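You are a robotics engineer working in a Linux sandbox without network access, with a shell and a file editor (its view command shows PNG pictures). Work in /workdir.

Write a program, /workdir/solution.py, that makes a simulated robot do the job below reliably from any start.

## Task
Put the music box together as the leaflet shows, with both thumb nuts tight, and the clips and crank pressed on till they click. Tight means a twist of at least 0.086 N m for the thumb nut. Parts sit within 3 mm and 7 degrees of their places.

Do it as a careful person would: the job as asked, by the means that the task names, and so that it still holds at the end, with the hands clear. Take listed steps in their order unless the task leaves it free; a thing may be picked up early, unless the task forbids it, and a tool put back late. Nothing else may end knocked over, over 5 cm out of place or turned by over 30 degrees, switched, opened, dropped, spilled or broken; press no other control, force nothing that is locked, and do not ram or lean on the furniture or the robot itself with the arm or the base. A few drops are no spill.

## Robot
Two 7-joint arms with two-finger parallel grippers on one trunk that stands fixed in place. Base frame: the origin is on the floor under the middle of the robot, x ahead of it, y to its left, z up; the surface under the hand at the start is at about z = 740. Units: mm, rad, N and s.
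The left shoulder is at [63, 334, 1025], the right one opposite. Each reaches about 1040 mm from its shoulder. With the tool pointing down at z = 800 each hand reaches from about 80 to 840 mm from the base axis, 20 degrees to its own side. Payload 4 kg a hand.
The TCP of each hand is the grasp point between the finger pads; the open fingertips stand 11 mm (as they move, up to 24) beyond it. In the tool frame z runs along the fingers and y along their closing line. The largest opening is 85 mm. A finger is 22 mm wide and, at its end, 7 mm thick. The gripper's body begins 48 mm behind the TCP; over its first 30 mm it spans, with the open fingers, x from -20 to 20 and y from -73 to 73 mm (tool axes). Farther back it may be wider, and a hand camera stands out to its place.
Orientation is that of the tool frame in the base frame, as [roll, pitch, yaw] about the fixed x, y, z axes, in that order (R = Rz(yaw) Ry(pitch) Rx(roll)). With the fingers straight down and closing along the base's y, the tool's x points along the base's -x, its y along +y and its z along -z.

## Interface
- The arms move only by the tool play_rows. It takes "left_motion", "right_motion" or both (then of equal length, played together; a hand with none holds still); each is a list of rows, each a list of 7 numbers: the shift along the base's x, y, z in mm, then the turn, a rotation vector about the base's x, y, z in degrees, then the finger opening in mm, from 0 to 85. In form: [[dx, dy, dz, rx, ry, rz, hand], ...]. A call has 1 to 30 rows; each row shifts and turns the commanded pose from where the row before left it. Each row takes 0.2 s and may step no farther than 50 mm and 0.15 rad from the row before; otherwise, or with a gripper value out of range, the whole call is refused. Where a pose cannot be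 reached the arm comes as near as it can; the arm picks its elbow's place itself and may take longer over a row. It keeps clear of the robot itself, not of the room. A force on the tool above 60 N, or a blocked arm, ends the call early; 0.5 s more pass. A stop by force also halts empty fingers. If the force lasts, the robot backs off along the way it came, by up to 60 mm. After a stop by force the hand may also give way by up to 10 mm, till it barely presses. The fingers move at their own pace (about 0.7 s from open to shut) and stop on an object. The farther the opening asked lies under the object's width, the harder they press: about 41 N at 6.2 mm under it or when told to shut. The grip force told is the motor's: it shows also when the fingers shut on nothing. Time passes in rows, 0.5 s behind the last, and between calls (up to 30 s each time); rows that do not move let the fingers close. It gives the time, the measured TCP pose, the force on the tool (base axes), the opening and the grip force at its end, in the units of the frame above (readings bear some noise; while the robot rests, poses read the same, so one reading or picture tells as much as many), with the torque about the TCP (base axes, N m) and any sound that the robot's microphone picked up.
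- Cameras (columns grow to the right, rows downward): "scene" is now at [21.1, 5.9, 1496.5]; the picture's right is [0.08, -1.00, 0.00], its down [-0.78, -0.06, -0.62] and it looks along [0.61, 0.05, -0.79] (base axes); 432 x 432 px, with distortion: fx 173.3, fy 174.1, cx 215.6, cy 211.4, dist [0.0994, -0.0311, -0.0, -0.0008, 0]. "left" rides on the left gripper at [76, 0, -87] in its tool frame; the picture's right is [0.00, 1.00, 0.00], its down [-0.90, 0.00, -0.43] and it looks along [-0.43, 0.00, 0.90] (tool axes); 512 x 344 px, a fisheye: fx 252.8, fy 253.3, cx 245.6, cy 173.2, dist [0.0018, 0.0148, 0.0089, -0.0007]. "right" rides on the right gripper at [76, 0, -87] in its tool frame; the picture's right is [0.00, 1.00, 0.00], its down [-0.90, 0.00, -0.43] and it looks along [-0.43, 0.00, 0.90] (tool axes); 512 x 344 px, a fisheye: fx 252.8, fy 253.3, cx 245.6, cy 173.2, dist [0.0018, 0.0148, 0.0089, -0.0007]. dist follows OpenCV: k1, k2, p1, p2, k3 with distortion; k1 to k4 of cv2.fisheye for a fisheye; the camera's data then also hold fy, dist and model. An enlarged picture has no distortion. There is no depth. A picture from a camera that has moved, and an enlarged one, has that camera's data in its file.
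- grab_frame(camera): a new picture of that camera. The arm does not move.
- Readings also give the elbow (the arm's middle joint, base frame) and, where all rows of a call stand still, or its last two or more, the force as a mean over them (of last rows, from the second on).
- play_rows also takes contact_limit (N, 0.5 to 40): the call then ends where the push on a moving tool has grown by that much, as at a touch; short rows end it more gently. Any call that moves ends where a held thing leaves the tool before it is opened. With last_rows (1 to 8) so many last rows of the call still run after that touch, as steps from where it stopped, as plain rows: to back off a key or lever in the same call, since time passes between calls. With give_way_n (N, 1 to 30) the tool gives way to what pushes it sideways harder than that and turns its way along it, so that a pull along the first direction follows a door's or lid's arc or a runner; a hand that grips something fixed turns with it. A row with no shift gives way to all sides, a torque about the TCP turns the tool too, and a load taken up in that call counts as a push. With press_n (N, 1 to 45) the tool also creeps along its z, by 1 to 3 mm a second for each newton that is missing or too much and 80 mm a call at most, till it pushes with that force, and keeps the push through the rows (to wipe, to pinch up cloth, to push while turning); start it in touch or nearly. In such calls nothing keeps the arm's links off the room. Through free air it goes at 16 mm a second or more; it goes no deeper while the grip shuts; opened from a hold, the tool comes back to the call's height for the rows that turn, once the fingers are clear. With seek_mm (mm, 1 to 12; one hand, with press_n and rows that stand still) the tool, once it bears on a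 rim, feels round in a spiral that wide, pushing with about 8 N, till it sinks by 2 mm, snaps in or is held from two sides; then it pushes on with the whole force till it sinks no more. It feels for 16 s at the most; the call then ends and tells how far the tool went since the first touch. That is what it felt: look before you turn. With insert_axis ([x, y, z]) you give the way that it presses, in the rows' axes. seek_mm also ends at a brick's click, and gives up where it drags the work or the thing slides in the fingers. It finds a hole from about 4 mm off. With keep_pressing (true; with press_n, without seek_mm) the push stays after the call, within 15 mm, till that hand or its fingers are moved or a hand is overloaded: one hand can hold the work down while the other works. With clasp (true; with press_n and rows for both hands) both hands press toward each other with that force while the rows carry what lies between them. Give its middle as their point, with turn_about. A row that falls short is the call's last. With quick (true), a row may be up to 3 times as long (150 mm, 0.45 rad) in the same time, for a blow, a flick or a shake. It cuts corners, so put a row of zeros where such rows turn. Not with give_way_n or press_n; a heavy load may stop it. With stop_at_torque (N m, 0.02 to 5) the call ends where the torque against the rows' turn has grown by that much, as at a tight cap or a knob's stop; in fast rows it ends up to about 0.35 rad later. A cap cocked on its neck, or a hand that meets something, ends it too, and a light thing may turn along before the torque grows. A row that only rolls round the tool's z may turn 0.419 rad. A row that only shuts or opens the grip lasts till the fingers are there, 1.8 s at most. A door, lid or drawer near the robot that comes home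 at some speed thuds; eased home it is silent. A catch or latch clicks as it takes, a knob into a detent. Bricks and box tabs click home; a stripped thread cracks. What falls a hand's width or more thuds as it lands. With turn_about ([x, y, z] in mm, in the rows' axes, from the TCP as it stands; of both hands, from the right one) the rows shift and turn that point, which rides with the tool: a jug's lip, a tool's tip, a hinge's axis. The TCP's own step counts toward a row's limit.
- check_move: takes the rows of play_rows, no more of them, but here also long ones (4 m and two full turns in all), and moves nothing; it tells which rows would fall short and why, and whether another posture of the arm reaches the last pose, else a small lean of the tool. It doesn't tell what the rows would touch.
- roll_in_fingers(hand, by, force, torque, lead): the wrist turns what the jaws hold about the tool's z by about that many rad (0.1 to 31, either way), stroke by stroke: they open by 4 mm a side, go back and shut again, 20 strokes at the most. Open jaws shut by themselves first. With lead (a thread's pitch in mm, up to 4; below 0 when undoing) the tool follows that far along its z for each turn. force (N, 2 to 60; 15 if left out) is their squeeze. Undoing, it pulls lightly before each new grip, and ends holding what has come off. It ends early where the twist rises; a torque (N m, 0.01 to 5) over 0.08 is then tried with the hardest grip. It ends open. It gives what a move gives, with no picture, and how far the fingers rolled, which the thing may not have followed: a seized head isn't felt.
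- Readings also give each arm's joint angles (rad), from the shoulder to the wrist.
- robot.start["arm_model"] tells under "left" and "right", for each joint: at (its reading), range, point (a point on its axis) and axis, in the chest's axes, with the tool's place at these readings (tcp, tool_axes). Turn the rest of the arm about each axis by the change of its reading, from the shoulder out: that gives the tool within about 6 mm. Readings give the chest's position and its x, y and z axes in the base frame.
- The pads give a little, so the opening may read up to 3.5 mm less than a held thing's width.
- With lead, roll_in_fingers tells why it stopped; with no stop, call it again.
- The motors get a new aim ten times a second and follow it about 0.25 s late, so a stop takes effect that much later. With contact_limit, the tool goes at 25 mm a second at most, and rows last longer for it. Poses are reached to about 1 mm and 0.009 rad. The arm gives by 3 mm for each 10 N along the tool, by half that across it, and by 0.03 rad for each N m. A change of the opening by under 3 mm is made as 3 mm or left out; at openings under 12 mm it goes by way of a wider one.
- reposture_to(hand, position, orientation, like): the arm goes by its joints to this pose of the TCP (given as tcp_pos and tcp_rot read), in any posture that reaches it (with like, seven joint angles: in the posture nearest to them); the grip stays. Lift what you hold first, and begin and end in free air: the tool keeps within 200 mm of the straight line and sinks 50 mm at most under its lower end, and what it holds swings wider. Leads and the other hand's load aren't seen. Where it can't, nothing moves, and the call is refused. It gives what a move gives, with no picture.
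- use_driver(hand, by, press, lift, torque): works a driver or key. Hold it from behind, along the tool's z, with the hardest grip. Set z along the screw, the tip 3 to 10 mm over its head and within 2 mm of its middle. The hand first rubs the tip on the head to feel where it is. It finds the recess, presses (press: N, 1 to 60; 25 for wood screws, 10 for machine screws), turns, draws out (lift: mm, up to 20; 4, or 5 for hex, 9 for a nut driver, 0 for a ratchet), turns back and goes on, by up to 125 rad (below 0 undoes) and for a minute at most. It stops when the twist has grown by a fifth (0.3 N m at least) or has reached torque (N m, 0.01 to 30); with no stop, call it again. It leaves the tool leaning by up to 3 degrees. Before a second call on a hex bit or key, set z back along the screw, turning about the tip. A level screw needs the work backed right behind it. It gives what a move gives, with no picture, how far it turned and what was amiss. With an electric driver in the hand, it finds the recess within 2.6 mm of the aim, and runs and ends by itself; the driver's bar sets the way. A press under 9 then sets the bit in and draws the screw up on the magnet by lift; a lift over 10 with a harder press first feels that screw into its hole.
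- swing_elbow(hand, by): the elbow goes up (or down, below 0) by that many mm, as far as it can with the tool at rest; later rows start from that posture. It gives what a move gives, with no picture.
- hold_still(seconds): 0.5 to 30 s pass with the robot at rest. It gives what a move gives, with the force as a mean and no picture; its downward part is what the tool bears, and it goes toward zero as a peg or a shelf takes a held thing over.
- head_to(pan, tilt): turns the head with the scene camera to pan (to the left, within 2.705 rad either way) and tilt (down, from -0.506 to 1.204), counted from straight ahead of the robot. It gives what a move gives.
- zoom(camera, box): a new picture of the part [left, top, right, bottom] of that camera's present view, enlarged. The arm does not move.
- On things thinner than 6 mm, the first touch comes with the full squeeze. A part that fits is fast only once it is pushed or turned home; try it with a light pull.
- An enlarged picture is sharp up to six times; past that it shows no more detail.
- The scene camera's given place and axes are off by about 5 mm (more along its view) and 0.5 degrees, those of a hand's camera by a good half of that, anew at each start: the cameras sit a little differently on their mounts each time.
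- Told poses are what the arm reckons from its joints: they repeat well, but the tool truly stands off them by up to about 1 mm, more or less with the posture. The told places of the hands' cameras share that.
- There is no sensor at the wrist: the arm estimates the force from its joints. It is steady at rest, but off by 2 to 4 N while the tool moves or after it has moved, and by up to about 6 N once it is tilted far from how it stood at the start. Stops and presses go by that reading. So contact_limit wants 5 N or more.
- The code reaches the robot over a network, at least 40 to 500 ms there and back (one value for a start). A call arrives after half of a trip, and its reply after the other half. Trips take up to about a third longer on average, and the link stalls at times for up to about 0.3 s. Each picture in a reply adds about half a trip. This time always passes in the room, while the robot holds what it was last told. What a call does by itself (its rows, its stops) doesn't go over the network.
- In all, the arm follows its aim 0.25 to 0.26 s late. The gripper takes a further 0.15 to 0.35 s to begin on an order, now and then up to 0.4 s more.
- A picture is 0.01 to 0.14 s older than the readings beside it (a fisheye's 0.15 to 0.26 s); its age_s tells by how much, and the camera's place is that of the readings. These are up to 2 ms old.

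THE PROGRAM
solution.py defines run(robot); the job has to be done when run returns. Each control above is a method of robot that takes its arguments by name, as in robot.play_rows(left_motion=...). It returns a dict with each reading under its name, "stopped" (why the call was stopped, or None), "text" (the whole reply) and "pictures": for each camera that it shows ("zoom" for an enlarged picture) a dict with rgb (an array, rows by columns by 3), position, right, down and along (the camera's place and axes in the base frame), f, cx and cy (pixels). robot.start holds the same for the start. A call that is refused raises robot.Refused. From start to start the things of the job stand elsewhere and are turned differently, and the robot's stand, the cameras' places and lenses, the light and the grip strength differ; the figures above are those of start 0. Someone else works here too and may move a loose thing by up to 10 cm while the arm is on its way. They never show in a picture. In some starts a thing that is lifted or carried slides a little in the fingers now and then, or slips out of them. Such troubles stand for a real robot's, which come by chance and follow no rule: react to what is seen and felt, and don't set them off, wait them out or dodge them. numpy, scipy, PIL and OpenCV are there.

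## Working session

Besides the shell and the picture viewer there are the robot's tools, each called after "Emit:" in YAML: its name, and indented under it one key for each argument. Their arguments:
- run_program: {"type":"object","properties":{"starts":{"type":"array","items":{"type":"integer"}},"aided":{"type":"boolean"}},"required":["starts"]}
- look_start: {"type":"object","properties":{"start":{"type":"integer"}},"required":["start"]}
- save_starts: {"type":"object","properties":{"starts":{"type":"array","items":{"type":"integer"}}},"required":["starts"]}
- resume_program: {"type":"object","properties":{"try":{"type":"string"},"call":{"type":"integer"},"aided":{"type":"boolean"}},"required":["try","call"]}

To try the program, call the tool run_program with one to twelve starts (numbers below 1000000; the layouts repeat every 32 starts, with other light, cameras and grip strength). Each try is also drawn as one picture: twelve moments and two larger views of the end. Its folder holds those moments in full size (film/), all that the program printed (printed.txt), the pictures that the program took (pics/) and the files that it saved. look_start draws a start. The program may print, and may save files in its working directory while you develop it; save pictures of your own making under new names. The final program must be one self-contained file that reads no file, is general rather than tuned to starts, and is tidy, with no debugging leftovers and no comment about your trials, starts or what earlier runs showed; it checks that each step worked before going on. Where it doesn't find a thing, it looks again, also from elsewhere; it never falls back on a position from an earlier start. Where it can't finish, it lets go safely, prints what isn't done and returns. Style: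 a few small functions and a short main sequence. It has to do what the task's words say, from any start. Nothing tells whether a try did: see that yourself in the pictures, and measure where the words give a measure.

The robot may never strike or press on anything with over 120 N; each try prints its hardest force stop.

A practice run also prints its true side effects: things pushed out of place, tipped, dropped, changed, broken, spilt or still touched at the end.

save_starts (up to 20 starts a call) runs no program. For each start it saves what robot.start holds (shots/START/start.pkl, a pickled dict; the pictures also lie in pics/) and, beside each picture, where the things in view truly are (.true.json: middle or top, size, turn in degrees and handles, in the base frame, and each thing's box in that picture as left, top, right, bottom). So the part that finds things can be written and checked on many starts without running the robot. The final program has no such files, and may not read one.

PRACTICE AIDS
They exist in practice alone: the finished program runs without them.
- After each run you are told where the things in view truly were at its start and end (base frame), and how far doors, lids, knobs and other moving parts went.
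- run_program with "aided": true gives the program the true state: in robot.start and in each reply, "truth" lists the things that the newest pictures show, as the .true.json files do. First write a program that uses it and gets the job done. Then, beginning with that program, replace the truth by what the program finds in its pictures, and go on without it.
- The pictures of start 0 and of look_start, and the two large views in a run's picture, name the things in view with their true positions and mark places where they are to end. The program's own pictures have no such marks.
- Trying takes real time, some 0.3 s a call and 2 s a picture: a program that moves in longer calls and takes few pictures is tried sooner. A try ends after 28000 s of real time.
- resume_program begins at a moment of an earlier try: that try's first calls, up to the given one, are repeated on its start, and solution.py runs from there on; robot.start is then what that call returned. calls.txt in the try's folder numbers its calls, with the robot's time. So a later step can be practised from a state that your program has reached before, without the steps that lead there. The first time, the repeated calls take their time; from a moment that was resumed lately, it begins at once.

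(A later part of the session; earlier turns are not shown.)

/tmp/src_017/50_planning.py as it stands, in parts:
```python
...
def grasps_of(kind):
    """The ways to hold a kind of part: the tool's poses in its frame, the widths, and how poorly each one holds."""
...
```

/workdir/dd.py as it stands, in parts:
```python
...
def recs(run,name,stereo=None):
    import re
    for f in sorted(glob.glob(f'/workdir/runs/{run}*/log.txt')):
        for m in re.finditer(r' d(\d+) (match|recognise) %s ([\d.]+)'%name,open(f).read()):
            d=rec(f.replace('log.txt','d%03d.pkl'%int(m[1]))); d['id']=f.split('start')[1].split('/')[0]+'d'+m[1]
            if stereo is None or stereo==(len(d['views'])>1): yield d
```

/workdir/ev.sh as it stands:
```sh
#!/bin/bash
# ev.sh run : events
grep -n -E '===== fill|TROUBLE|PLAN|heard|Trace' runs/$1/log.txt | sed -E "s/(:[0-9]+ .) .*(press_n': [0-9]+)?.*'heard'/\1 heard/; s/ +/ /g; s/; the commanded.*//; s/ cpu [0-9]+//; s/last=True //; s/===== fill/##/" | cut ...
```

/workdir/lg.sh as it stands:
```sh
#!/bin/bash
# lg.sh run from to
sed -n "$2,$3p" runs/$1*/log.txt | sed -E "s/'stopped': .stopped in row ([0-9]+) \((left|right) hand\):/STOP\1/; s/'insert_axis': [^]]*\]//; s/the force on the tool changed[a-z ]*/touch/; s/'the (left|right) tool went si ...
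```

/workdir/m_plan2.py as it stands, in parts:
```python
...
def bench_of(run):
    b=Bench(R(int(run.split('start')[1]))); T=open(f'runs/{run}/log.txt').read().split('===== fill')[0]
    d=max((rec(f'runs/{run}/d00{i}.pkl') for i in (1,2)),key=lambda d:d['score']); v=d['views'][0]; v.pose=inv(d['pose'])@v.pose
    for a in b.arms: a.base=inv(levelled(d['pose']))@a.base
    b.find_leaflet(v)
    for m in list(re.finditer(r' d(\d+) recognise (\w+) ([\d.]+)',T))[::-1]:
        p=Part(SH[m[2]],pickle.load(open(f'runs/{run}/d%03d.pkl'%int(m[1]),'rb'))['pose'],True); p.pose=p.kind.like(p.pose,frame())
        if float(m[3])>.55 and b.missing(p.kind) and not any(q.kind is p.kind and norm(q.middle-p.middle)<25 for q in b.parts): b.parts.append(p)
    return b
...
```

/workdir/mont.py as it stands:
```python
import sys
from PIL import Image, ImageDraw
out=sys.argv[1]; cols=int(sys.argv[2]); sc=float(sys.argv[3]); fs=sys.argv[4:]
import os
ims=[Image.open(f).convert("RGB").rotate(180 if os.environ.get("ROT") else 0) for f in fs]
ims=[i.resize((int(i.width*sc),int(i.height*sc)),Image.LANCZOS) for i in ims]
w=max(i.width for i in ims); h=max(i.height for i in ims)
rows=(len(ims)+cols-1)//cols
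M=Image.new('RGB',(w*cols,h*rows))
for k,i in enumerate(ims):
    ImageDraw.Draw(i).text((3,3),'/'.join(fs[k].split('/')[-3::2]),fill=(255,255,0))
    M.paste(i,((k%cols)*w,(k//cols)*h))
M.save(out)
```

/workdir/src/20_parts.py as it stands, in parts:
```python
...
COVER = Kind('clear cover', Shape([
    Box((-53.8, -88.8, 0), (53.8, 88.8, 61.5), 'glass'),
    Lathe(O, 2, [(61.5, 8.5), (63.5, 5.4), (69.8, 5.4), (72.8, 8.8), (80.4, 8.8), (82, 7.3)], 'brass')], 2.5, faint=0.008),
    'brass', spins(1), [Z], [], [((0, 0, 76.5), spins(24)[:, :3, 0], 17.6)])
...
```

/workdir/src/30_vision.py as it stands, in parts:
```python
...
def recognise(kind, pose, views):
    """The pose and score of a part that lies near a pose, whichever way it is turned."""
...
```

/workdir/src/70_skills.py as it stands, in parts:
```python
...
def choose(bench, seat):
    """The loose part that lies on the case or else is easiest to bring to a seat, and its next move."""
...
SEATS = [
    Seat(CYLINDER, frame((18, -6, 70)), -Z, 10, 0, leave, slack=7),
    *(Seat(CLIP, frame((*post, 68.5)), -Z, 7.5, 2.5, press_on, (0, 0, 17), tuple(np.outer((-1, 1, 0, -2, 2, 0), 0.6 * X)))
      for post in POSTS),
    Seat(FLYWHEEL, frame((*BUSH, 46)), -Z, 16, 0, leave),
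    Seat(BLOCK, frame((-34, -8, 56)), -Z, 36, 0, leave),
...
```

Emit:
run_program:
  starts: [17,19,50,32,33,34,35,36,37,44,48,40]
  aided: true

```text
start 17: the program ran to its end; ended at 1752 s after 551 calls; force stops 0; side effects: none; picture: runs/020_start17/film.png
truly, at the start (base frame, mm): pin cylinder middle [671.0, 263.0, 772.0], turned 7.0 degrees; comb block middle [526.0, 51.0, 758.0], turned 131.0 degrees; steel comb middle [500.0, 151.0, 759.0], turned -83.0 degrees; flywheel middle [658.0, -177.0, 767.0], turned -107.0 degrees; trinket drawer middle [542.0, -453.0, 764.0], turned -107.0 degrees; clear cover middle [720.0, -306.0, 789.0], turned 0.0 degrees; bearing clip middle [465.0, 268.0, 754.0], turned -95.0 degrees; bearing clip middle [727.0, 110.0, 754.0], turned 95.0 degrees; thumb nut middle [454.0, 129.0, 755.0], turned 16.0 degrees; thumb nut middle [568.0, 292.0, 755.0], turned -47.0 degrees; crank middle [632.0, -445.0, 763.0], turned -120.0 degrees; music box work board middle [608.0, -48.0, 758.0], turned -83.0 degrees; music box case middle [652.0, -43.0, 789.0], turned -83.0 degrees
truly, at the end (base frame, mm): pin cylinder middle [679.0, -56.0, 818.0], turned 8.0 degrees; comb block middle [625.0, -37.0, 804.0], turned 98.0 degrees; steel comb middle [635.0, -36.0, 817.0], turned -82.0 degrees; flywheel middle [621.0, 40.0, 813.0], turned -150.0 degrees; trinket drawer middle [613.0, -30.0, 769.0], turned -82.0 degrees; clear cover middle [657.0, -24.0, 828.0], turned -82.0 degrees; bearing clip middle [683.0, -83.0, 825.0], turned -82.0 degrees; bearing clip middle [667.0, 28.0, 825.0], turned 98.0 degrees; thumb nut middle [621.0, -13.0, 827.0], turned 12.0 degrees; thumb nut middle [628.0, -61.0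, 827.0], turned -53.0 degrees; crank middle [694.0, -154.0, 806.0], turned 8.0 degrees
Trying again: the comb block is no longer where it was.
The music box is put together.

start 19: the program ran to its end; ended at 1478 s after 544 calls; force stops 0; side effects: none; picture: runs/020_start19/film.png
truly, at the start (base frame, mm): pin cylinder middle [678.0, 366.0, 772.0], turned 5.0 degrees; comb block middle [609.0, 334.0, 758.0], turned 146.0 degrees; steel comb middle [504.0, 259.0, 759.0], turned -85.0 degrees; flywheel middle [472.0, 77.0, 767.0], turned 135.0 degrees; trinket drawer middle [501.0, -244.0, 761.0], turned 66.0 degrees; clear cover middle [770.0, -244.0, 789.0], turned -174.0 degrees; bearing clip middle [610.0, 273.0, 754.0], turned -24.0 degrees; bearing clip middle [751.0, 147.0, 754.0], turned -25.0 degrees; thumb nut middle [407.0, 331.0, 748.0], turned -168.0 degrees; thumb nut middle [512.0, 194.0, 755.0], turned 150.0 degrees; crank middle [596.0, -213.0, 763.0], turned 36.0 degrees; music box work board middle [606.0, 57.0, 758.0], turned -85.0 degrees; music box case middle [650.0, 61.0, 789.0], turned -85.0 degrees
truly, at the end (base frame, mm): pin cylinder middle [675.0, 34.0, 818.0], turned 6.0 degrees; comb block middle [621.0, 53.0, 804.0], turned 96.0 degrees; steel comb middle [632.0, 54.0, 817.0], turned -84.0 degrees; flywheel middle [620.0, 130.0, 813.0], turned -75.0 degrees; trinket drawer middle [610.0, 60.0, 769.0], turned -84.0 degrees; clear cover middle [653.0, 64.0, 828.0], turned -84.0 degrees; bearing clip middle [666.0, 116.0, 825.0], turned 96.0 degrees; bearing clip middle [678.0, 5.0, 825.0], turned -84.0 degrees; thumb nut middle [624.0, 29.0, 827.0], turned -176.0 degrees; thumb nut middle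 [618.0, 77.0, 827.0], turned 89.0 degrees; crank middle [686.0, -65.0, 806.0], turned 6.0 degrees
Trying again: the comb block is not in the fingers.
The music box is put together.

start 50: the program did not end by itself; ended at 952 s after 334 calls; force stops 0; side effects: none; picture: runs/020_start50/film.png
truly, at the start (base frame, mm): pin cylinder middle [628.0, 290.0, 772.0], turned 2.0 degrees; comb block middle [705.0, -98.0, 757.0], turned 6.0 degrees; steel comb middle [447.0, 193.0, 759.0], turned -88.0 degrees; flywheel middle [398.0, -450.0, 759.0], turned 50.0 degrees; trinket drawer middle [498.0, -385.0, 767.0], turned -102.0 degrees; clear cover middle [675.0, -373.0, 789.0], turned 169.0 degrees; bearing clip middle [585.0, 155.0, 754.0], turned -36.0 degrees; bearing clip middle [387.0, 314.0, 754.0], turned 11.0 degrees; thumb nut middle [658.0, 138.0, 755.0], turned 91.0 degrees; thumb nut middle [494.0, 128.0, 755.0], turned -60.0 degrees; crank middle [484.0, -297.0, 763.0], turned -72.0 degrees; music box case middle [582.0, -13.0, 789.0], turned -88.0 degrees; music box work board middle [537.0, -15.0, 758.0], turned -88.0 degrees
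truly, at the end (base frame, mm): pin cylinder middle [597.0, -46.0, 818.0], turned 0.0 degrees; comb block middle [545.0, -21.0, 804.0], turned 90.0 degrees; steel comb middle [556.0, -20.0, 817.0], turned -91.0 degrees; flywheel middle [553.0, 56.0, 813.0], turned -57.0 degrees; trinket drawer middle [499.0, -386.0, 766.0], turned -102.0 degrees; clear cover middle [675.0, -373.0, 789.0], turned 169.0 degrees; bearing clip middle [598.0, -75.0, 825.0], turned -88.0 degrees; bearing clip middle [597.0, 37.0, 825.0], turned 90.0 degrees; thumb nut middle [545.0, 3.0, 827.0], turned 86.0 degrees; thumb nut middle [494.0, 128.0, 755.0], turned -60.0 degrees; crank middle [485.0, -298.0, 763.0], turned -72.0 degrees; music box case middle [579.0, -13.0, 789.0], turned -90.0 degrees; music box work board middle [538.0, -15.0, 758.0], turned -88.0 degrees; music box leaflet middle [888.0, 74.0, 873.0], turned -85.0 degrees

start 32: the program ran to its end; ended at 1490 s after 504 calls; force stops 0; side effects: none; picture: runs/020_start32/film.png
truly, at the start (base frame, mm): pin cylinder middle [675.0, 388.0, 772.0], turned 5.0 degrees; comb block middle [500.0, 132.0, 758.0], turned 115.0 degrees; steel comb middle [500.0, 282.0, 759.0], turned -85.0 degrees; flywheel middle [460.0, -65.0, 767.0], turned -6.0 degrees; trinket drawer middle [503.0, -315.0, 764.0], turned -47.0 degrees; clear cover middle [715.0, -191.0, 789.0], turned 52.0 degrees; bearing clip middle [758.0, 312.0, 746.0], turned 167.0 degrees; bearing clip middle [499.0, 397.0, 754.0], turned 124.0 degrees; thumb nut middle [523.0, 479.0, 755.0], turned 147.0 degrees; thumb nut middle [426.0, 167.0, 752.0], turned -135.0 degrees; crank middle [581.0, -188.0, 763.0], turned 55.0 degrees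; music box work board middle [600.0, 79.0, 758.0], turned -85.0 degrees; music box case middle [645.0, 83.0, 789.0], turned -85.0 degrees
truly, at the end (base frame, mm): pin cylinder middle [666.0, 51.0, 818.0], turned 4.0 degrees; comb block middle [613.0, 73.0, 804.0], turned 94.0 degrees; steel comb middle [624.0, 74.0, 817.0], turned -86.0 degrees; flywheel middle [616.0, 150.0, 813.0], turned 54.0 degrees; trinket drawer middle [602.0, 79.0, 769.0], turned -86.0 degrees; clear cover middle [646.0, 84.0, 828.0], turned -86.0 degrees; bearing clip middle [669.0, 22.0, 825.0], turned -86.0 degrees; bearing clip middle [661.0, 134.0, 825.0], turned 94.0 degrees; thumb nut middle [611.0, 97.0, 827.0], turned 57.0 degrees; thumb nut middle [615.0, 49.0, 827.0], turned 1.0 degrees; crank middle [674.0, -48.0, 806.0], turned 4.0 degrees
The music box is put together.

start 33: the program ran to its end; ended at 1378 s after 475 calls; force stops 0; side effects: none; picture: runs/020_start33/film.png
truly, at the start (base frame, mm): pin cylinder middle [670.0, 202.0, 772.0], turned 0.0 degrees; comb block middle [473.0, 290.0, 758.0], turned 126.0 degrees; steel comb middle [487.0, 110.0, 759.0], turned -90.0 degrees; flywheel middle [496.0, -252.0, 767.0], turned -117.0 degrees; trinket drawer middle [478.0, -497.0, 764.0], turned 28.0 degrees; clear cover middle [664.0, -464.0, 789.0], turned 97.0 degrees; bearing clip middle [738.0, -5.0, 752.0], turned 0.0 degrees; bearing clip middle [540.0, 43.0, 754.0], turned 16.0 degrees; thumb nut middle [535.0, 236.0, 755.0], turned -146.0 degrees; thumb nut middle [594.0, 36.0, 755.0], turned 89.0 degrees; crank middle [564.0, -408.0, 763.0], turned 47.0 degrees; music box case middle [617.0, -99.0, 789.0], turned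 -90.0 degrees; music box work board middle [572.0, -100.0, 758.0], turned -90.0 degrees
truly, at the end (base frame, mm): pin cylinder middle [637.0, -135.0, 818.0], turned 0.0 degrees; comb block middle [585.0, -110.0, 804.0], turned -90.0 degrees; steel comb middle [597.0, -110.0, 817.0], turned -90.0 degrees; flywheel middle [594.0, -33.0, 813.0], turned -72.0 degrees; trinket drawer middle [575.0, -101.0, 769.0], turned -90.0 degrees; clear cover middle [620.0, -102.0, 828.0], turned -90.0 degrees; bearing clip middle [637.0, -164.0, 825.0], turned -88.0 degrees; bearing clip middle [638.0, -52.0, 825.0], turned 90.0 degrees; thumb nut middle [585.0, -134.0, 827.0], turned -170.0 degrees; thumb nut middle [585.0, -86.0, 827.0], turned 57.0 degrees; crank middle [636.0, -234.0, 806.0], turned 0.0 degrees
The music box is put together.

start 34: the program ran to its end; ended at 1417 s after 491 calls; force stops 0; side effects: none; picture: runs/020_start34/film.png
truly, at the start (base frame, mm): pin cylinder middle [762.0, 317.0, 772.0], turned -2.0 degrees; comb block middle [514.0, 311.0, 758.0], turned 60.0 degrees; steel comb middle [576.0, 232.0, 759.0], turned -92.0 degrees; flywheel middle [512.0, -2.0, 767.0], turned 22.0 degrees; trinket drawer middle [521.0, -332.0, 765.0], turned -136.0 degrees; clear cover middle [800.0, -330.0, 788.0], turned -63.0 degrees; bearing clip middle [528.0, 451.0, 751.0], turned 88.0 degrees; bearing clip middle [811.0, 239.0, 754.0], turned 55.0 degrees; thumb nut middle [579.0, 164.0, 755.0], turned 5.0 degrees; thumb nut middle [527.0, 109.0, 755.0], turned -81.0 degrees; crank middle [654.0, -260.0, 763.0], turned -5.0 degrees; music box work board middle [652.0, 20.0, 758.0], turned -92.0 degrees; music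 box case middle [697.0, 18.0, 789.0], turned -92.0 degrees
truly, at the end (base frame, mm): pin cylinder middle [718.0, -17.0, 818.0], turned 178.0 degrees; comb block middle [667.0, 10.0, 804.0], turned 88.0 degrees; steel comb middle [678.0, 9.0, 817.0], turned -92.0 degrees; flywheel middle [678.0, 86.0, 813.0], turned 82.0 degrees; trinket drawer middle [657.0, 18.0, 769.0], turned -92.0 degrees; clear cover middle [700.0, 13.0, 832.0], turned -92.0 degrees; bearing clip middle [721.0, 66.0, 825.0], turned 88.0 degrees; bearing clip middle [717.0, -46.0, 825.0], turned 88.0 degrees; thumb nut middle [666.0, -14.0, 827.0], turned -6.0 degrees; thumb nut middle [668.0, 34.0, 827.0], turned -86.0 degrees; crank middle [714.0, -116.0, 806.0], turned -2.0 degrees
Trying again: the pin cylinder does not sit right.
The music box is put together.

start 35: the program ran to its end; ended at 1724 s after 636 calls; force stops 0; side effects: none; picture: runs/020_start35/film.png
truly, at the start (base frame, mm): pin cylinder middle [782.0, 297.0, 772.0], turned -2.0 degrees; comb block middle [710.0, 432.0, 756.0], turned 99.0 degrees; steel comb middle [596.0, 211.0, 759.0], turned -92.0 degrees; flywheel middle [563.0, 13.0, 767.0], turned 4.0 degrees; trinket drawer middle [621.0, -413.0, 761.0], turned -90.0 degrees; clear cover middle [832.0, -319.0, 788.0], turned -25.0 degrees; bearing clip middle [636.0, 291.0, 754.0], turned -176.0 degrees; bearing clip middle [519.0, 354.0, 752.0], turned 178.0 degrees; thumb nut middle [507.0, 231.0, 748.0], turned -29.0 degrees; thumb nut middle [736.0, 315.0, 755.0], turned 67.0 degrees; crank middle [653.0, -286.0, 763.0], turned 39.0 degrees; music box work board middle [674.0, -1.0, 758.0], turned -92.0 degrees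; music box case middle [719.0, -3.0, 789.0], turned -92.0 degrees
truly, at the end (base frame, mm): pin cylinder middle [736.0, -35.0, 818.0], turned 177.0 degrees; comb block middle [686.0, -8.0, 804.0], turned 88.0 degrees; steel comb middle [697.0, -9.0, 817.0], turned -92.0 degrees; flywheel middle [697.0, 68.0, 813.0], turned 139.0 degrees; trinket drawer middle [676.0, 0.0, 769.0], turned -92.0 degrees; clear cover middle [720.0, -2.0, 828.0], turned -92.0 degrees; bearing clip middle [740.0, 47.0, 825.0], turned 86.0 degrees; bearing clip middle [736.0, -65.0, 825.0], turned -94.0 degrees; thumb nut middle [685.0, -33.0, 827.0], turned -18.0 degrees; thumb nut middle [687.0, 15.0, 827.0], turned -79.0 degrees; crank middle [732.0, -135.0, 806.0], turned -3.0 degrees
Trying again: the bearing clip does not go in.
Trying again: the bearing clip is not in its seat.
The music box is put together.

start 36: the program ran to its end; ended at 1613 s after 537 calls; force stops 0; side effects: none; picture: runs/020_start36/film.png
truly, at the start (base frame, mm): pin cylinder middle [642.0, 200.0, 772.0], turned 0.0 degrees; comb block middle [448.0, -125.0, 758.0], turned -57.0 degrees; steel comb middle [459.0, 108.0, 759.0], turned -90.0 degrees; flywheel middle [497.0, -264.0, 767.0], turned 150.0 degrees; trinket drawer middle [471.0, -510.0, 763.0], turned 41.0 degrees; clear cover middle [620.0, -391.0, 789.0], turned -90.0 degrees; bearing clip middle [592.0, 82.0, 754.0], turned -145.0 degrees; bearing clip middle [398.0, 211.0, 754.0], turned -179.0 degrees; thumb nut middle [475.0, -3.0, 755.0], turned -67.0 degrees; thumb nut middle [397.0, -22.0, 755.0], turned -155.0 degrees; crank middle [540.0, -390.0, 763.0], turned -179.0 degrees; music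 box case middle [589.0, -102.0, 789.0], turned -90.0 degrees; music box work board middle [544.0, -102.0, 758.0], turned -90.0 degrees
truly, at the end (base frame, mm): pin cylinder middle [611.0, -137.0, 818.0], turned 1.0 degrees; comb block middle [558.0, -112.0, 804.0], turned -89.0 degrees; steel comb middle [569.0, -112.0, 817.0], turned -89.0 degrees; flywheel middle [565.0, -36.0, 813.0], turned -134.0 degrees; trinket drawer middle [548.0, -105.0, 769.0], turned -89.0 degrees; clear cover middle [593.0, -105.0, 828.0], turned -89.0 degrees; bearing clip middle [609.0, -54.0, 825.0], turned 90.0 degrees; bearing clip middle [611.0, -166.0, 825.0], turned -89.0 degrees; thumb nut middle [558.0, -89.0, 827.0], turned 97.0 degrees; thumb nut middle [558.0, -137.0, 827.0], turned 4.0 degrees; crank middle [613.0, -237.0, 806.0], turned 1.0 degrees
Trying again: the case is not to be seen.
The music box is put together.

start 37: the program ran to its end; ended at 1735 s after 576 calls; force stops 0; side effects: none; picture: runs/020_start37/film.png
truly, at the start (base frame, mm): pin cylinder middle [639.0, 376.0, 772.0], turned 0.0 degrees; comb block middle [381.0, 75.0, 758.0], turned -165.0 degrees; steel comb middle [456.0, 284.0, 759.0], turned -90.0 degrees; flywheel middle [710.0, 167.0, 759.0], turned 126.0 degrees; trinket drawer middle [457.0, -299.0, 767.0], turned 100.0 degrees; clear cover middle [615.0, -297.0, 789.0], turned 115.0 degrees; bearing clip middle [564.0, 201.0, 754.0], turned -79.0 degrees; bearing clip middle [405.0, 219.0, 754.0], turned -153.0 degrees; thumb nut middle [552.0, 387.0, 755.0], turned 85.0 degrees; thumb nut middle [486.0, 354.0, 755.0], turned -109.0 degrees; crank middle [447.0, -201.0, 767.0], turned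 -90.0 degrees; music box work board middle [540.0, 75.0, 758.0], turned -90.0 degrees; music box case middle [585.0, 75.0, 789.0], turned -90.0 degrees
truly, at the end (base frame, mm): pin cylinder middle [605.0, 42.0, 818.0], turned 179.0 degrees; comb block middle [554.0, 67.0, 804.0], turned 90.0 degrees; steel comb middle [564.0, 67.0, 817.0], turned -90.0 degrees; flywheel middle [562.0, 143.0, 813.0], turned 170.0 degrees; trinket drawer middle [544.0, 75.0, 769.0], turned -90.0 degrees; clear cover middle [588.0, 75.0, 828.0], turned -90.0 degrees; bearing clip middle [605.0, 12.0, 825.0], turned -92.0 degrees; bearing clip middle [606.0, 124.0, 825.0], turned 87.0 degrees; thumb nut middle [554.0, 91.0, 827.0], turned 122.0 degrees; thumb nut middle [553.0, 43.0, 827.0], turned 139.0 degrees; crank middle [603.0, -58.0, 806.0], turned -1.0 degrees
The music box is put together.

start 44: the program ran to its end; ended at 1660 s after 515 calls; force stops 0; side effects: none; picture: runs/020_start44/film.png
truly, at the start (base frame, mm): pin cylinder middle [695.0, 354.0, 772.0], turned -1.0 degrees; comb block middle [482.0, 50.0, 758.0], turned 144.0 degrees; steel comb middle [511.0, 265.0, 759.0], turned -91.0 degrees; flywheel middle [762.0, 110.0, 759.0], turned -7.0 degrees; trinket drawer middle [463.0, -353.0, 761.0], turned -175.0 degrees; clear cover middle [698.0, -324.0, 788.0], turned -2.0 degrees; bearing clip middle [777.0, 179.0, 748.0], turned -10.0 degrees; bearing clip middle [451.0, 401.0, 754.0], turned -64.0 degrees; thumb nut middle [545.0, 469.0, 755.0], turned 100.0 degrees; thumb nut middle [642.0, 255.0, 755.0], turned -81.0 degrees; crank middle [569.0, -245.0, 763.0], turned 68.0 degrees; music box case middle [637.0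, 53.0, 789.0], turned -91.0 degrees; music box work board middle [592.0, 54.0, 758.0], turned -91.0 degrees
truly, at the end (base frame, mm): pin cylinder middle [665.0, 26.0, 818.0], turned 1.0 degrees; comb block middle [613.0, 50.0, 804.0], turned -89.0 degrees; steel comb middle [624.0, 50.0, 817.0], turned -89.0 degrees; flywheel middle [619.0, 127.0, 813.0], turned -95.0 degrees; trinket drawer middle [602.0, 58.0, 769.0], turned -89.0 degrees; clear cover middle [646.0, 58.0, 828.0], turned -89.0 degrees; bearing clip middle [665.0, -3.0, 825.0], turned 92.0 degrees; bearing clip middle [664.0, 109.0, 825.0], turned 90.0 degrees; thumb nut middle [613.0, 26.0, 827.0], turned 32.0 degrees; thumb nut middle [612.0, 74.0, 827.0], turned -144.0 degrees; crank middle [667.0, -74.0, 806.0], turned 1.0 degrees
The music box is put together.

start 48: the program ran to its end; ended at 1608 s after 547 calls; force stops 0; side effects: none; picture: runs/020_start48/film.png
truly, at the start (base frame, mm): pin cylinder middle [687.0, 347.0, 772.0], turned -2.0 degrees; comb block middle [733.0, 192.0, 758.0], turned -109.0 degrees; steel comb middle [501.0, 262.0, 759.0], turned -92.0 degrees; flywheel middle [430.0, 145.0, 767.0], turned 175.0 degrees; trinket drawer middle [517.0, -278.0, 765.0], turned -14.0 degrees; clear cover middle [723.0, -309.0, 787.0], turned -125.0 degrees; bearing clip middle [587.0, 370.0, 754.0], turned -3.0 degrees; bearing clip middle [541.0, 354.0, 754.0], turned 69.0 degrees; thumb nut middle [526.0, 184.0, 755.0], turned -17.0 degrees; thumb nut middle [631.0, 479.0, 748.0], turned 171.0 degrees; crank middle [475.0, -369.0, 752.0], turned -74.0 degrees; music box case middle [623.0, 48.0, 789.0], turned -92.0 degrees; music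 box work board middle [578.0, 49.0, 758.0], turned -92.0 degrees
truly, at the end (base frame, mm): pin cylinder middle [648.0, 17.0, 818.0], turned 0.0 degrees; comb block middle [596.0, 43.0, 804.0], turned -90.0 degrees; steel comb middle [607.0, 42.0, 817.0], turned -90.0 degrees; flywheel middle [604.0, 119.0, 813.0], turned 117.0 degrees; trinket drawer middle [586.0, 51.0, 769.0], turned -90.0 degrees; clear cover middle [631.0, 50.0, 828.0], turned -90.0 degrees; bearing clip middle [648.0, -12.0, 825.0], turned 90.0 degrees; bearing clip middle [648.0, 100.0, 825.0], turned 90.0 degrees; thumb nut middle [596.0, 66.0, 827.0], turned -111.0 degrees; thumb nut middle [596.0, 18.0, 827.0], turned 43.0 degrees; crank middle [647.0, -82.0, 806.0], turned 0.0 degrees
Trying again: the bearing clip is no longer where it was.
The music box is put together.

start 40: the program ran to its end; ended at 1711 s after 584 calls; force stops 0; side effects: none; picture: runs/020_start40/film.png
truly, at the start (base frame, mm): pin cylinder middle [755.0, 242.0, 772.0], turned 3.0 degrees; comb block middle [522.0, -83.0, 758.0], turned 43.0 degrees; steel comb middle [576.0, 143.0, 759.0], turned -88.0 degrees; flywheel middle [507.0, -200.0, 759.0], turned 48.0 degrees; trinket drawer middle [565.0, -386.0, 761.0], turned 173.0 degrees; clear cover middle [837.0, -390.0, 789.0], turned -177.0 degrees; bearing clip middle [801.0, 343.0, 754.0], turned -29.0 degrees; bearing clip middle [528.0, 26.0, 754.0], turned 153.0 degrees; thumb nut middle [667.0, 201.0, 755.0], turned -65.0 degrees; thumb nut middle [734.0, 370.0, 751.0], turned -17.0 degrees; crank middle [669.0, -343.0, 763.0], turned 154.0 degrees; music box work board middle [668.0, -63.0, 758.0], turned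 -88.0 degrees; music box case middle [713.0, -61.0, 789.0], turned -88.0 degrees
truly, at the end (base frame, mm): pin cylinder middle [737.0, -93.0, 818.0], turned 3.0 degrees; comb block middle [684.0, -70.0, 804.0], turned 92.0 degrees; steel comb middle [694.0, -70.0, 817.0], turned -88.0 degrees; flywheel middle [688.0, 7.0, 813.0], turned -27.0 degrees; trinket drawer middle [673.0, -63.0, 769.0], turned -88.0 degrees; clear cover middle [718.0, -61.0, 828.0], turned -88.0 degrees; bearing clip middle [738.0, -122.0, 825.0], turned -88.0 degrees; bearing clip middle [733.0, -10.0, 825.0], turned 92.0 degrees; thumb nut middle [683.0, -47.0, 827.0], turned -55.0 degrees; thumb nut middle [685.0, -94.0, 827.0], turned 179.0 degrees; crank middle [742.0, -193.0, 806.0], turned 3.0 degrees
Trying again: the pin cylinder sits badly in the fingers.
The music box is put together.
```

```bash
cd /workdir; ls runs/020_start50 | grep -v '^d[0-9]'; cat runs/020_start50/printed.txt; tail -4 runs/020_start50/calls.txt; n=$(wc -l < runs/020_start50/log.txt); ./lg.sh 020_start50 $((n-8)) $n 220; grep -H "^cpu" runs/020_*/log.txt | cut -c6-40 | tr '\n' ' '; ls -l --time-style=full-iso runs/020_*/log.txt runs/020_*/film.png | awk '{print $7,$9}' | cut -c1-8,19- | sort | tr '\n' ' '
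```

```text
calls.txt
film
film.png
log.txt
pics
printed.txt
solution.py
331 949.0 s zoom
332 951.0 s play_rows
333 951.2 s zoom
334 951.4 s zoom
326 l roll n1 d[0 0 0] -> [-36.36 17.81 100.91] F[-0.9 -0.1 0. ] g32.4/0 {'by': 20, 'lead': 1.0, 'torque': 0.15} {'stopped': 'the twist at the wrist rose to the torque asked for', 'fingers rolled': 5.166, 'strokes': 4}
327 l n3 -> [-36.36 17.81 100.91] F[-0.9 -0.1 0. ] g35.2/0 
328 l n14 d[-0.16 0.04 30. ] -> [-36.86 17.93 130.81] F[-1.9 0.2 -0.9] g35.2/0 {cl: 15} 
329 l n6 d[ 21.86 -29.58 90.81] -> [-15.81 -12.68 221.81] F[-2.2 -0.5 -0.4] g35.2/0 
330 l n3 -> [-15.31 -12.89 221.91] F[-0.6 -1.2 -0.6] g85.2/0 
332 l n6 d[-69.63 48.06 -5.97] -> [-84.03 37.46 215.91] F[ 0. 0.3 -0.5] g85.2/0 
 d93 match case 0.81 at [-2.95 -0.72 42.88] moved [-0.18 -1.34 0.38] [-0.24 0.05 0.06]
 d94 match nut 0.81 at [-36.71 16.16 80.47] moved [-0.4 -0.18 0.82] [-1.06 0.2 0. ]
===== fill thumb nut t 951.0
020_start17/log.txt:cpu 299.5266343 020_start19/log.txt:cpu 293.9524706 020_start32/log.txt:cpu 352.3170805 020_start33/log.txt:cpu 316.1859650 020_start34/log.txt:cpu 257.5955407 020_start35/log.txt:cpu 362.7142164 020_start36/log.txt:cpu 337.0907710 020_start37/log.txt:cpu 377.8864309 020_start40/log.txt:cpu 450.0202801 020_start44/log.txt:cpu 306.0368253 020_start48/log.txt:cpu 395.9880112 00:00:00 runs/020_start17/film.png 00:00:00 runs/020_start19/film.png 00:00:00 runs/020_start32/film.png 00:00:00 runs/020_start33/film.png 00:00:00 runs/020_start34/film.png 00:00:00 runs/020_start35/film.png 00:00:00 runs/020_start36/film.png 00:00:00 runs/020_start37/film.png 00:00:00 runs/020_start40/film.png 00:00:00 runs/020_start44/film.png 00:00:00 runs/020_start48/film.png 00:00:00 runs/020_start50/film.png 07:02:00 runs/020_start50/log.txt 07:16:42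 runs/020_start34/log.txt 07:17:09 runs/020_start33/log.txt 07:19:41 runs/020_start19/log.txt 07:21:48 runs/020_start32/log.txt 07:22:16 runs/020_start48/log.txt 07:23:15 runs/020_start36/log.txt 07:23:50 runs/020_start44/log.txt 07:24:22 runs/020_start17/log.txt 07:24:27 runs/020_start40/log.txt 07:24:29 runs/020_start35/log.txt 07:24:35 runs/020_start37/log.txt 
```

```bash
cd /workdir && n=$(grep -n "fill clear cover" runs/020_start34/log.txt | cut -d: -f1); ./lg.sh 020_start34 $n $((n+60)) 200
```

```text
===== fill clear cover t 1355.9
PLAN clear cover cost 0.48 right w17.6 last=True from [ 115. -344. 41.] tilts 26 30 end [ 2. -1. 39.] cpu 2
464 r n12 d[ 76.87 -189. 54.05] -> [ 111.05 -349.8 137.93] F[ 1.8 -0.1 -1.3] g0.0/30 {'stops so far': 1}
465 r n3 -> [ 111.43 -349.19 137.63] F[ 1.9 -0.8 -1.3] g32.0/0 {'stops so far': 1}
 d133 match cover 0.93 at [ 117.86 -344.54 40.99] moved [ 2.52 -0.6 0. ] [ 0.14 -0.03 0.13]
467 r n2 d[ 3.29 -1.13 -15.85] -> [ 114.96 -350.06 122.43] F[ 0.4 0.3 -1.3] g32.0/0 {'stops so far': 1}
468 r n15 d[ -0.79 1. -30.62] -> [ 113.44 -349.61 91.33] F[ 0.7 0.5 -1.3] g32.0/0 {cl: 7} {'stops so far': 1}
469 r n3 -> [ 113.63 -349.21 91.63] F[ 1.9 -0.9 0.4] g18.0/37 {'stops so far': 1}
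 TRUTH clear cover [ 122. -346. 69.] {'yaw': -63.0, 'tilt': 4}
470 r n14 d[ 0.54 -1.04 29.98] -> [ 113.87 -350.3 120.63] F[ 1.8 0.5 -3.6] g18.0/36 {cl: 15} {'stops so far': 1}
 d134 match cover 0.91 at [ 118.22 -345.73 70.34] moved [0.27 0.21 0.25] [0.02 0.02 0. ]
 TRUTH clear cover [ 3. -0. 146.] {'yaw': -93.0, 'tilt': 0}
472 r n18 d[-109.06 353.69 75.31] -> [ -7.74 -0.5 196.73] F[ 3.1 -0.8 -3. ] g18.0/36 {'stops so far': 1}
 d135 match cover 0.91 at [ 1.38 -0.87 146.24] moved [-0.05 -0.04 0.03] [-0.02 0.14 0.05]
 d136 match case 0.72 at [ 3.21 -1.16 42.66] moved [ 1.63 -0.25 0.16] [ 0.19 -0.82 0.41]
 TRUTH clear cover [ 5. -1. 141.] {'yaw': -93.0, 'tilt': 0}
475 r n4 d[ 2.19 -0.43 -4.84] -> [ -6.12 -0.94 191.43] F[ 2.7 0.1 -3. ] g18.0/37 {'stops so far': 1}
 d137 match cover 0.89 at [ 6.87 2.64 137.86] moved [ 3.23 3.61 -3.89] [-2.12 0.07 -0.06]
 d138 match case 0.67 at [ 3.07 -1. 42.73] moved [-0.75 0.01 0.23] [-0.22 -0.46 -0.17]
 TRUTH clear cover [ 1. -4. 136.] {'yaw': -92.0, 'tilt': 2}
478 r n3 d[-4.75 -4.77 -4.79] -> [-10.33 -6.5 186.33] F[ 3.4 0.5 -2.7] g18.0/37 {'stops so far': 1}
 d139 match cover 0.87 at [ 1.22 -1.69 132.94] moved [-1.91 -0.34 -0.12] [ 0.81 -0.15 -0.37]
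 d140 match case 0.69 at [ 3.28 -1.55 43.25] moved [-0.13 -0.39 0.75] [ 0.05 -0.22 0.12]
481 r n2 d[2.53 0.3 0.81] -> [ -7.63 -6.2 187.03] F[ 2.6 -0.1 -2.7] g18.0/37 {'stops so far': 1}
 TRUTH clear cover [ 4. -4. 84.] {'yaw': -92.0, 'tilt': 2}
482 r n30 d[ -0. 0. -55.8] -> [ -6.53 -6.36 134.23] F[ 4.1 -1.3 2.6] g18.0/36 {cl: 7} {'stops so far': 1}
483 r n3 -> [ -6.53 -6.36 134.23] F[ 3.3 0.3 -1.7] g24.8/0 {'stops so far': 1}
484 r n14 d[-0.03 -0.87 29.99] -> [ -7.62 -6.7 160.93] F[ 2.3 -0.1 -1.3] g24.8/0 {cl: 15} {'stops so far': 1}
485 r n8 d[-80.2 39.47 114.07] -> [-89.27 30.02 275.53] F[ 3.6 0. -1.7] g24.8/0 {'stops so far': 1}
486 r n3 -> [-89.17 30.03 275.43] F[ 3.5 -0.2 -1.8] g85.2/0 {'stops so far': 1}
488 r n6 d[ 11.19 -83.32 2.81] -> [-75.21 -53.13 278.33] F[ 2.6 0.7 -2. ] g85.2/0 {'stops so far': 1}
 d141 match case 0.82 at [ 3.76 -1.24 42.42] moved [ 0.31 0.27 -0.08] [-0.46 -0.35 -0. ]
 d142 match cover 0.61 at [ 4.83 -2.06 80.56] moved [ 1.15 -1.12 0.6 ] [ 3.01 -3.63 0.28]
491 r repo n1 d[0 0 0] -> [-346.82 -589.52 290.93] F[2. 0.6 0.1] g85.2/0 {'stops so far': 1}
cpu 257.59554075100004
```

```bash
cd /workdir && free -m; cat /sys/fs/cgroup/memory.max /sys/fs/cgroup/memory.events /sys/fs/cgroup/memory.peak 2>/dev/null | tr '\n' ' '; cat > t.py <<'E'
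from m_plan2 import *
import resource,tracemalloc
b=bench_of('020_start50'.replace('50','50')) if 0 else bench_of('017_start18')
print('base',resource.getrusage(0).ru_maxrss//1024)
tracemalloc.start()
for seat in SEATS:
    tracemalloc.reset_peak(); t=time.time()
    part,m=choose(b,seat); part.pose=seat.pose; part.fitted=True
    print(seat.kind.name,len(grasps_of(seat.kind)[0]),tracemalloc.get_traced_memory()[1]>>20,'MB peak',tracemalloc.get_traced_memory()[0]>>20,'kept %.0fs'%(time.time()-t),flush=True)
d=next(recs('017_start18','cover',True)); tracemalloc.reset_peak(); recognise(COVER,d['prior'],d['views']); print('recognise',tracemalloc.get_traced_memory()[1]>>20)
print('rss',resource.getrusage(0).ru_maxrss//1024)
E
OMP_NUM_THREADS=1 python3 t.py; sed -n '1,/^class Box/p' src/10_geometry.py | grep -A6 -E "^def (apply|dot|norm)\("
```

```text
               total        used        free      shared  buff/cache   available
Mem:            3984         375        2782          13        1074        3608
Swap:              0           0           0
base 146
pin cylinder 3003 147 MB peak 0 kept 2s
bearing clip 6100 100 MB peak 1 kept 46s
bearing clip 6100 100 MB peak 1 kept 24s
flywheel 2159 286 MB peak 1 kept 3s
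comb block 5375 130 MB peak 2 kept 2s
steel comb 10608 57 MB peak 4 kept 1s
thumb nut 2626 422 MB peak 4 kept 8s
thumb nut 2626 425 MB peak 4 kept 4s
trinket drawer 10322 77 MB peak 5 kept 2s
crank 26048 118 MB peak 9 kept 5s
clear cover 10546 216 MB peak 11 kept 3s
recognise 169
rss 562
def norm(v):
    return np.linalg.norm(v, axis=-1)


def unit(v):
    return v / np.maximum(norm(v), 1e-9)[..., None]

--
def dot(a, b):
    return (a * b).sum(-1)


def frame(place=O, axes=AXES):
    pose = np.zeros((*np.broadcast_shapes(np.shape(place)[:-1], np.shape(axes)[:-2]), 4, 4))
    pose[..., :3, :3], pose[..., :3, 3], pose[..., 3, 3] = axes, place, 1
--
def apply(pose, points):
    """Points moved by a pose, or by each of many poses."""
    if np.ndim(points) == 1:
        return pose[..., :3, :3] @ points + pose[..., :3, 3]
    return points @ pose[..., :3, :3].swapaxes(-1, -2) + pose[..., None, :3, 3]
```

```bash
cd /workdir && grep -n -m1 "stops so far" runs/020_start34/log.txt | cut -c1-330; n=$(grep -n "does not sit right" runs/020_start34/log.txt | cut -d: -f1); ./lg.sh 020_start34 $((n-34)) $n 150 | grep -E "cylinder|cl: 7"; rm -f v/a.png; python3 mont.py v/a.png 3 0.85 runs/020_start34/d135.jpg runs/020_start34/d137.jpg runs/020_start34/d142.jpg
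```

```text
532:454 r play n7 d[0. 0. 0.] -> [  27.44 -145.54   83.43] F[ 0.8 -3.1 -0.1] g0.0/30 dj0.13 {'press_n': 45, 'insert_axis': [0.04583670945976303, 0.9989489456753552, 5.322758969850628e-13]} {'stopped': 'stopped in row 7 (right hand): the arm was blocked; the commanded pose is n', 'stops so far': 1}
 d23 match cylinder 0.62 at [ 55.22 299.31 23.64] moved [ 0.59 -3.91 2.48] [-2.13 0.01 -0.81]
108 l n15 d[ 15.04 -0.97 -26.13] -> [ 49.44 353.04 35.93] F[-0.7 -0.6 0.1] g38.5/0 {cl: 7} 
 TRUTH pin cylinder [ 41. 302. 49.] {'yaw': 7.0, 'tilt': 91}
 d24 match cylinder 0.66 at [ 39.9 301.37 49.68] moved [1.11 1.77 0.2 ] [ 1.42 -0.01 0.52]
 TRUTH pin cylinder [ 19. -34. 122.] {'yaw': 178.0, 'tilt': 90}
 d25 match cylinder 0.60 at [ 17.7 -33.55 123.04] moved [-0.14 0.17 -0.05] [ 0.08 -0. -0.08]
 TRUTH pin cylinder [ 20. -32. 91.] {'yaw': 177.0, 'tilt': 91}
 d27 match cylinder 0.63 at [ 18.58 -32.5 92.31] moved [0.12 0.05 0.06] [-0.1 -0. 0.08]
 TRUTH pin cylinder [ 20. -34. 83.] {'yaw': 177.0, 'tilt': 91}
 d29 match cylinder 0.64 at [ 18.79 -34. 82.97] moved [-0.03 0.06 0.05] [-0.02 0. -0.02]
 TRUTH pin cylinder [ 20. -34. 78.] {'yaw': -170.0, 'tilt': 85}
122 l n12 d[ 0. -0. -18.8] -> [19.19 18.34 88.33] F[ 0.9 -1.3 2.5] g32.0/36 {cl: 7} {STOP8 touch'}
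 d32 match cylinder 0.74 at [ 18.62 -34.22 77.92] moved [ 0.27 -0.63 7.99] [-4.86 0. 0.72]
 d34 match cylinder 0.73 at [ 18.36 -33.79 77.5 ] moved [-0.31 -0.36 7.77] [-4.71 -0. -0.25]
TROUBLE the pin cylinder does not sit right
```

View /workdir/v/a.png

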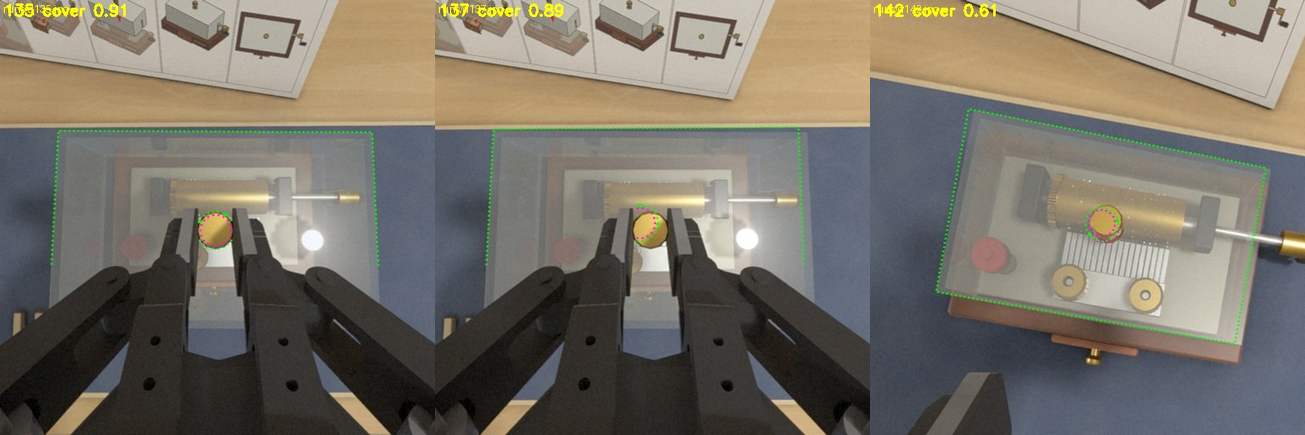

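```bash
cd /workdir && ./lg.sh 020_start34 526 537 230 | cut -c1-200; for r in 36 40 35; do ./ev.sh 020_start$r | grep -B2 TROUBLE; done; cat m_hand.py m_hand2.py
```

```text
450 r n10 d[ 1.52 18.33 -0.45] -> [ 19.78 -149.52 87.23] F[ 0.1 -2.7 -0.2] g0.0/26 {cl: 7} {STOP10 touch'}
 TRUTH music box case [ 4. -1. 41.] {'yaw': -93.0, 'tilt': 0}
451 r n6 d[-0.98 8.93 0.25] -> [ 19.77 -149.42 87.23] F[ 0.3 -3.6 -0.7] g0.0/28 {cl: 7} {STOP5 touch'}
452 r n7 -> [ 20.5 -147.49 87.53] F[ -6.3 -19.6 3. ] g0.0/27 {'press_n': 20, } 
 TRUTH crank [ 23. -134. 56.] {'yaw': 0.0, 'tilt': 95}
453 r n7 -> [ 21.17 -146.56 87.63] F[-10.6 -29.9 6.6] g0.0/27 {'press_n': 33, } 
454 r n7 -> [ 27.44 -145.54 83.43] F[ 0.8 -3.1 -0.1] g0.0/30 {'press_n': 45, } {STOP7 the arm was blocked; the commanded pose is n', 'stops so far': 1}
 TRUTH pin cylinder [ 24. -34. 70.] {'yaw': 178.0, 'tilt': 90}
 TRUTH comb block [-28. -9. 56.] {'yaw': 88.0, 'tilt': 0}
 TRUTH steel comb [-17. -9. 69.] {'yaw': -92.0, 'tilt': 0}
 TRUTH bearing clip [23. 49. 77.] {'yaw': 87.0, 'tilt': 0}
 TRUTH bearing clip [ 24. -63. 77.] {'yaw': 88.0, 'tilt': 0}
391:## trinket drawer t 1114.6
392:PLAN trinket drawer cost 1.66 right w54.0 from [-120. -410. 15.] tilts 8 0 end [-99. -2. 10.]
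435:TROUBLE the case is not to be seen
109:## pin cylinder t 257.1
110:PLAN pin cylinder cost 2.17 left w31.4 from [ 55. 301. 24.] tilts 45 45 end [18. -6. 70.]
131:TROUBLE the pin cylinder sits badly in the fingers
142:PLAN bearing clip cost 5.27 left w33.4 last=False from [-93. 291. 6.] tilts 4 0 end [-120. 320. 6.]
165:PLAN bearing clip cost 3.36 left w33.4 from [-119. 313. 5.] tilts 39 60 end [18. 50. 71.]
224:TROUBLE the bearing clip does not go in
--
273:## bearing clip t 590.9
274:PLAN bearing clip cost 4.58 right w33.4 from [-212. 349. 4.] tilts 49 60 end [ 17. -63. 71.]
348:TROUBLE the bearing clip is not in its seat
# chains the in-hand looks of recorded runs with the present code; compares with truth
from dd import *
import re,sys,collections,time
np.set_printoptions(precision=1,suppress=True,linewidth=200)
vec=lambda s:np.array(s.split(),float)
SH={k.name.split()[-1]:k for k in KIT}
def holds(f):
    L=open(f).read().split('\n'); cur=None; side=None; truth=None; fresh=0
    for l in L:
        if l.startswith('PLAN'): kind=l.split(' cost')[0].split()[-1]; side=re.search(r'(left|right)',l).group(1)[0]; width=float(re.search(r' w([\d.]+)',l)[1])
        if not side: continue
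        m=re.search(r'TRUTH (.*?) \[(.*?)\] (\{.*\})',l)
        if m and m[1].split()[-1]==kind: truth=(vec(m[2]),eval(m[3])); fresh=2
        m=re.match(r'\d+ (.) \w+ n\d+ d\[(.*?)\] -> \[(.*?)\] F\[(.*?)\] g([\d.]+)/(\d+)',l)
        if m and m[1]==side:
            fresh-=1; held=float(m[5])>3 and int(m[6])>10
            if held and cur is None: cur=[]
            if not held and cur is not None:
                if cur: yield kind,side,width,cur
                cur=None
        m=re.search(r' d(\d+) match (\w+)',l)
        if m and m[2]==kind and cur is not None:
            if cur and cur[-1][-1]==int(m[1])-1 and lastm: cur[-1][-1]+=1
            else: cur.append([truth if fresh>0 else None,int(m[1]),int(m[1])])
        lastm=bool(m and m[2]==kind)
if __name__=='__main__':
  out=[]
  for f in sorted(glob.glob(f'runs/{sys.argv[1]}*/log.txt')):
    for kind,side,width,cur in holds(f):
        if sys.argv[3:] and kind not in sys.argv[3:]: continue
        K=SH[kind]; g=None; rows=[]
        for truth,a,b in cur[:4]:
            d=rec(f.replace('log.txt','d%03d.pkl'%a)); e=d if a==b else rec(f.replace('log.txt','d%03d.pkl'%b)); v=d['views'][0]
            if g is None: g=inv(v.tool)@d['prior']
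            g,s=in_hand(K,g,v.within(v.tool))
            rows.append((a,truth,e['pose'],e['score'],v.tool@g,s))
        out.append((f[5:-8],kind,side,rows))
  pickle.dump(out,open(sys.argv[2],'wb'))
from dd import *
import sys,collections
np.set_printoptions(precision=1,suppress=True,linewidth=200)
SH={k.name.split()[-1]:k for k in KIT}
D=[h for f in sys.argv[1:] for h in pickle.load(open(f,'rb'))]
off=collections.defaultdict(list); koff=collections.defaultdict(list)
def errs(kind,r): return [apply(p,SH[kind].shape.middle)-r[1][0] for p in (r[2],r[4])]
for run,kind,side,rows in D:
    for r in rows[1:]:
        if r[1]: koff[kind].append(errs(kind,r)[1])
koff={k:np.median(v,0) for k,v in koff.items()}
for run,kind,side,rows in D:
    for r in rows[1:]:
        if r[1]: off[run,side].append(errs(kind,r)[1]-koff[kind])
E=collections.defaultdict(list); S=collections.defaultdict(list)
for run,kind,side,rows in D:
    S[kind]+=[(r[3],r[5]) for r in rows]
    rr=[r for r in rows[1:] if r[1]]
    if not rr: continue
    r=rr[-1]; e=np.array(errs(kind,r))-koff[kind]-np.median(off[run,side],0); E[kind].append(norm(e))
    if norm(e).max()>2.6: print(run,kind,side,'d',r[0],'old',e[0],'%.2f'%r[3],'new',e[1],'%.2f'%r[5],'turn %.0f'%apart(SH[kind].like(r[2],r[4]),r[4]))
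for k,v in E.items(): print(k,len(v),koff[k],'mean',np.mean(v,0),'max',np.max(v,0),'score min %.2f %.2f'%tuple(np.min(S[k],0)),'p10 %.2f %.2f'%tuple(np.percentile(S[k],10,0)))
```

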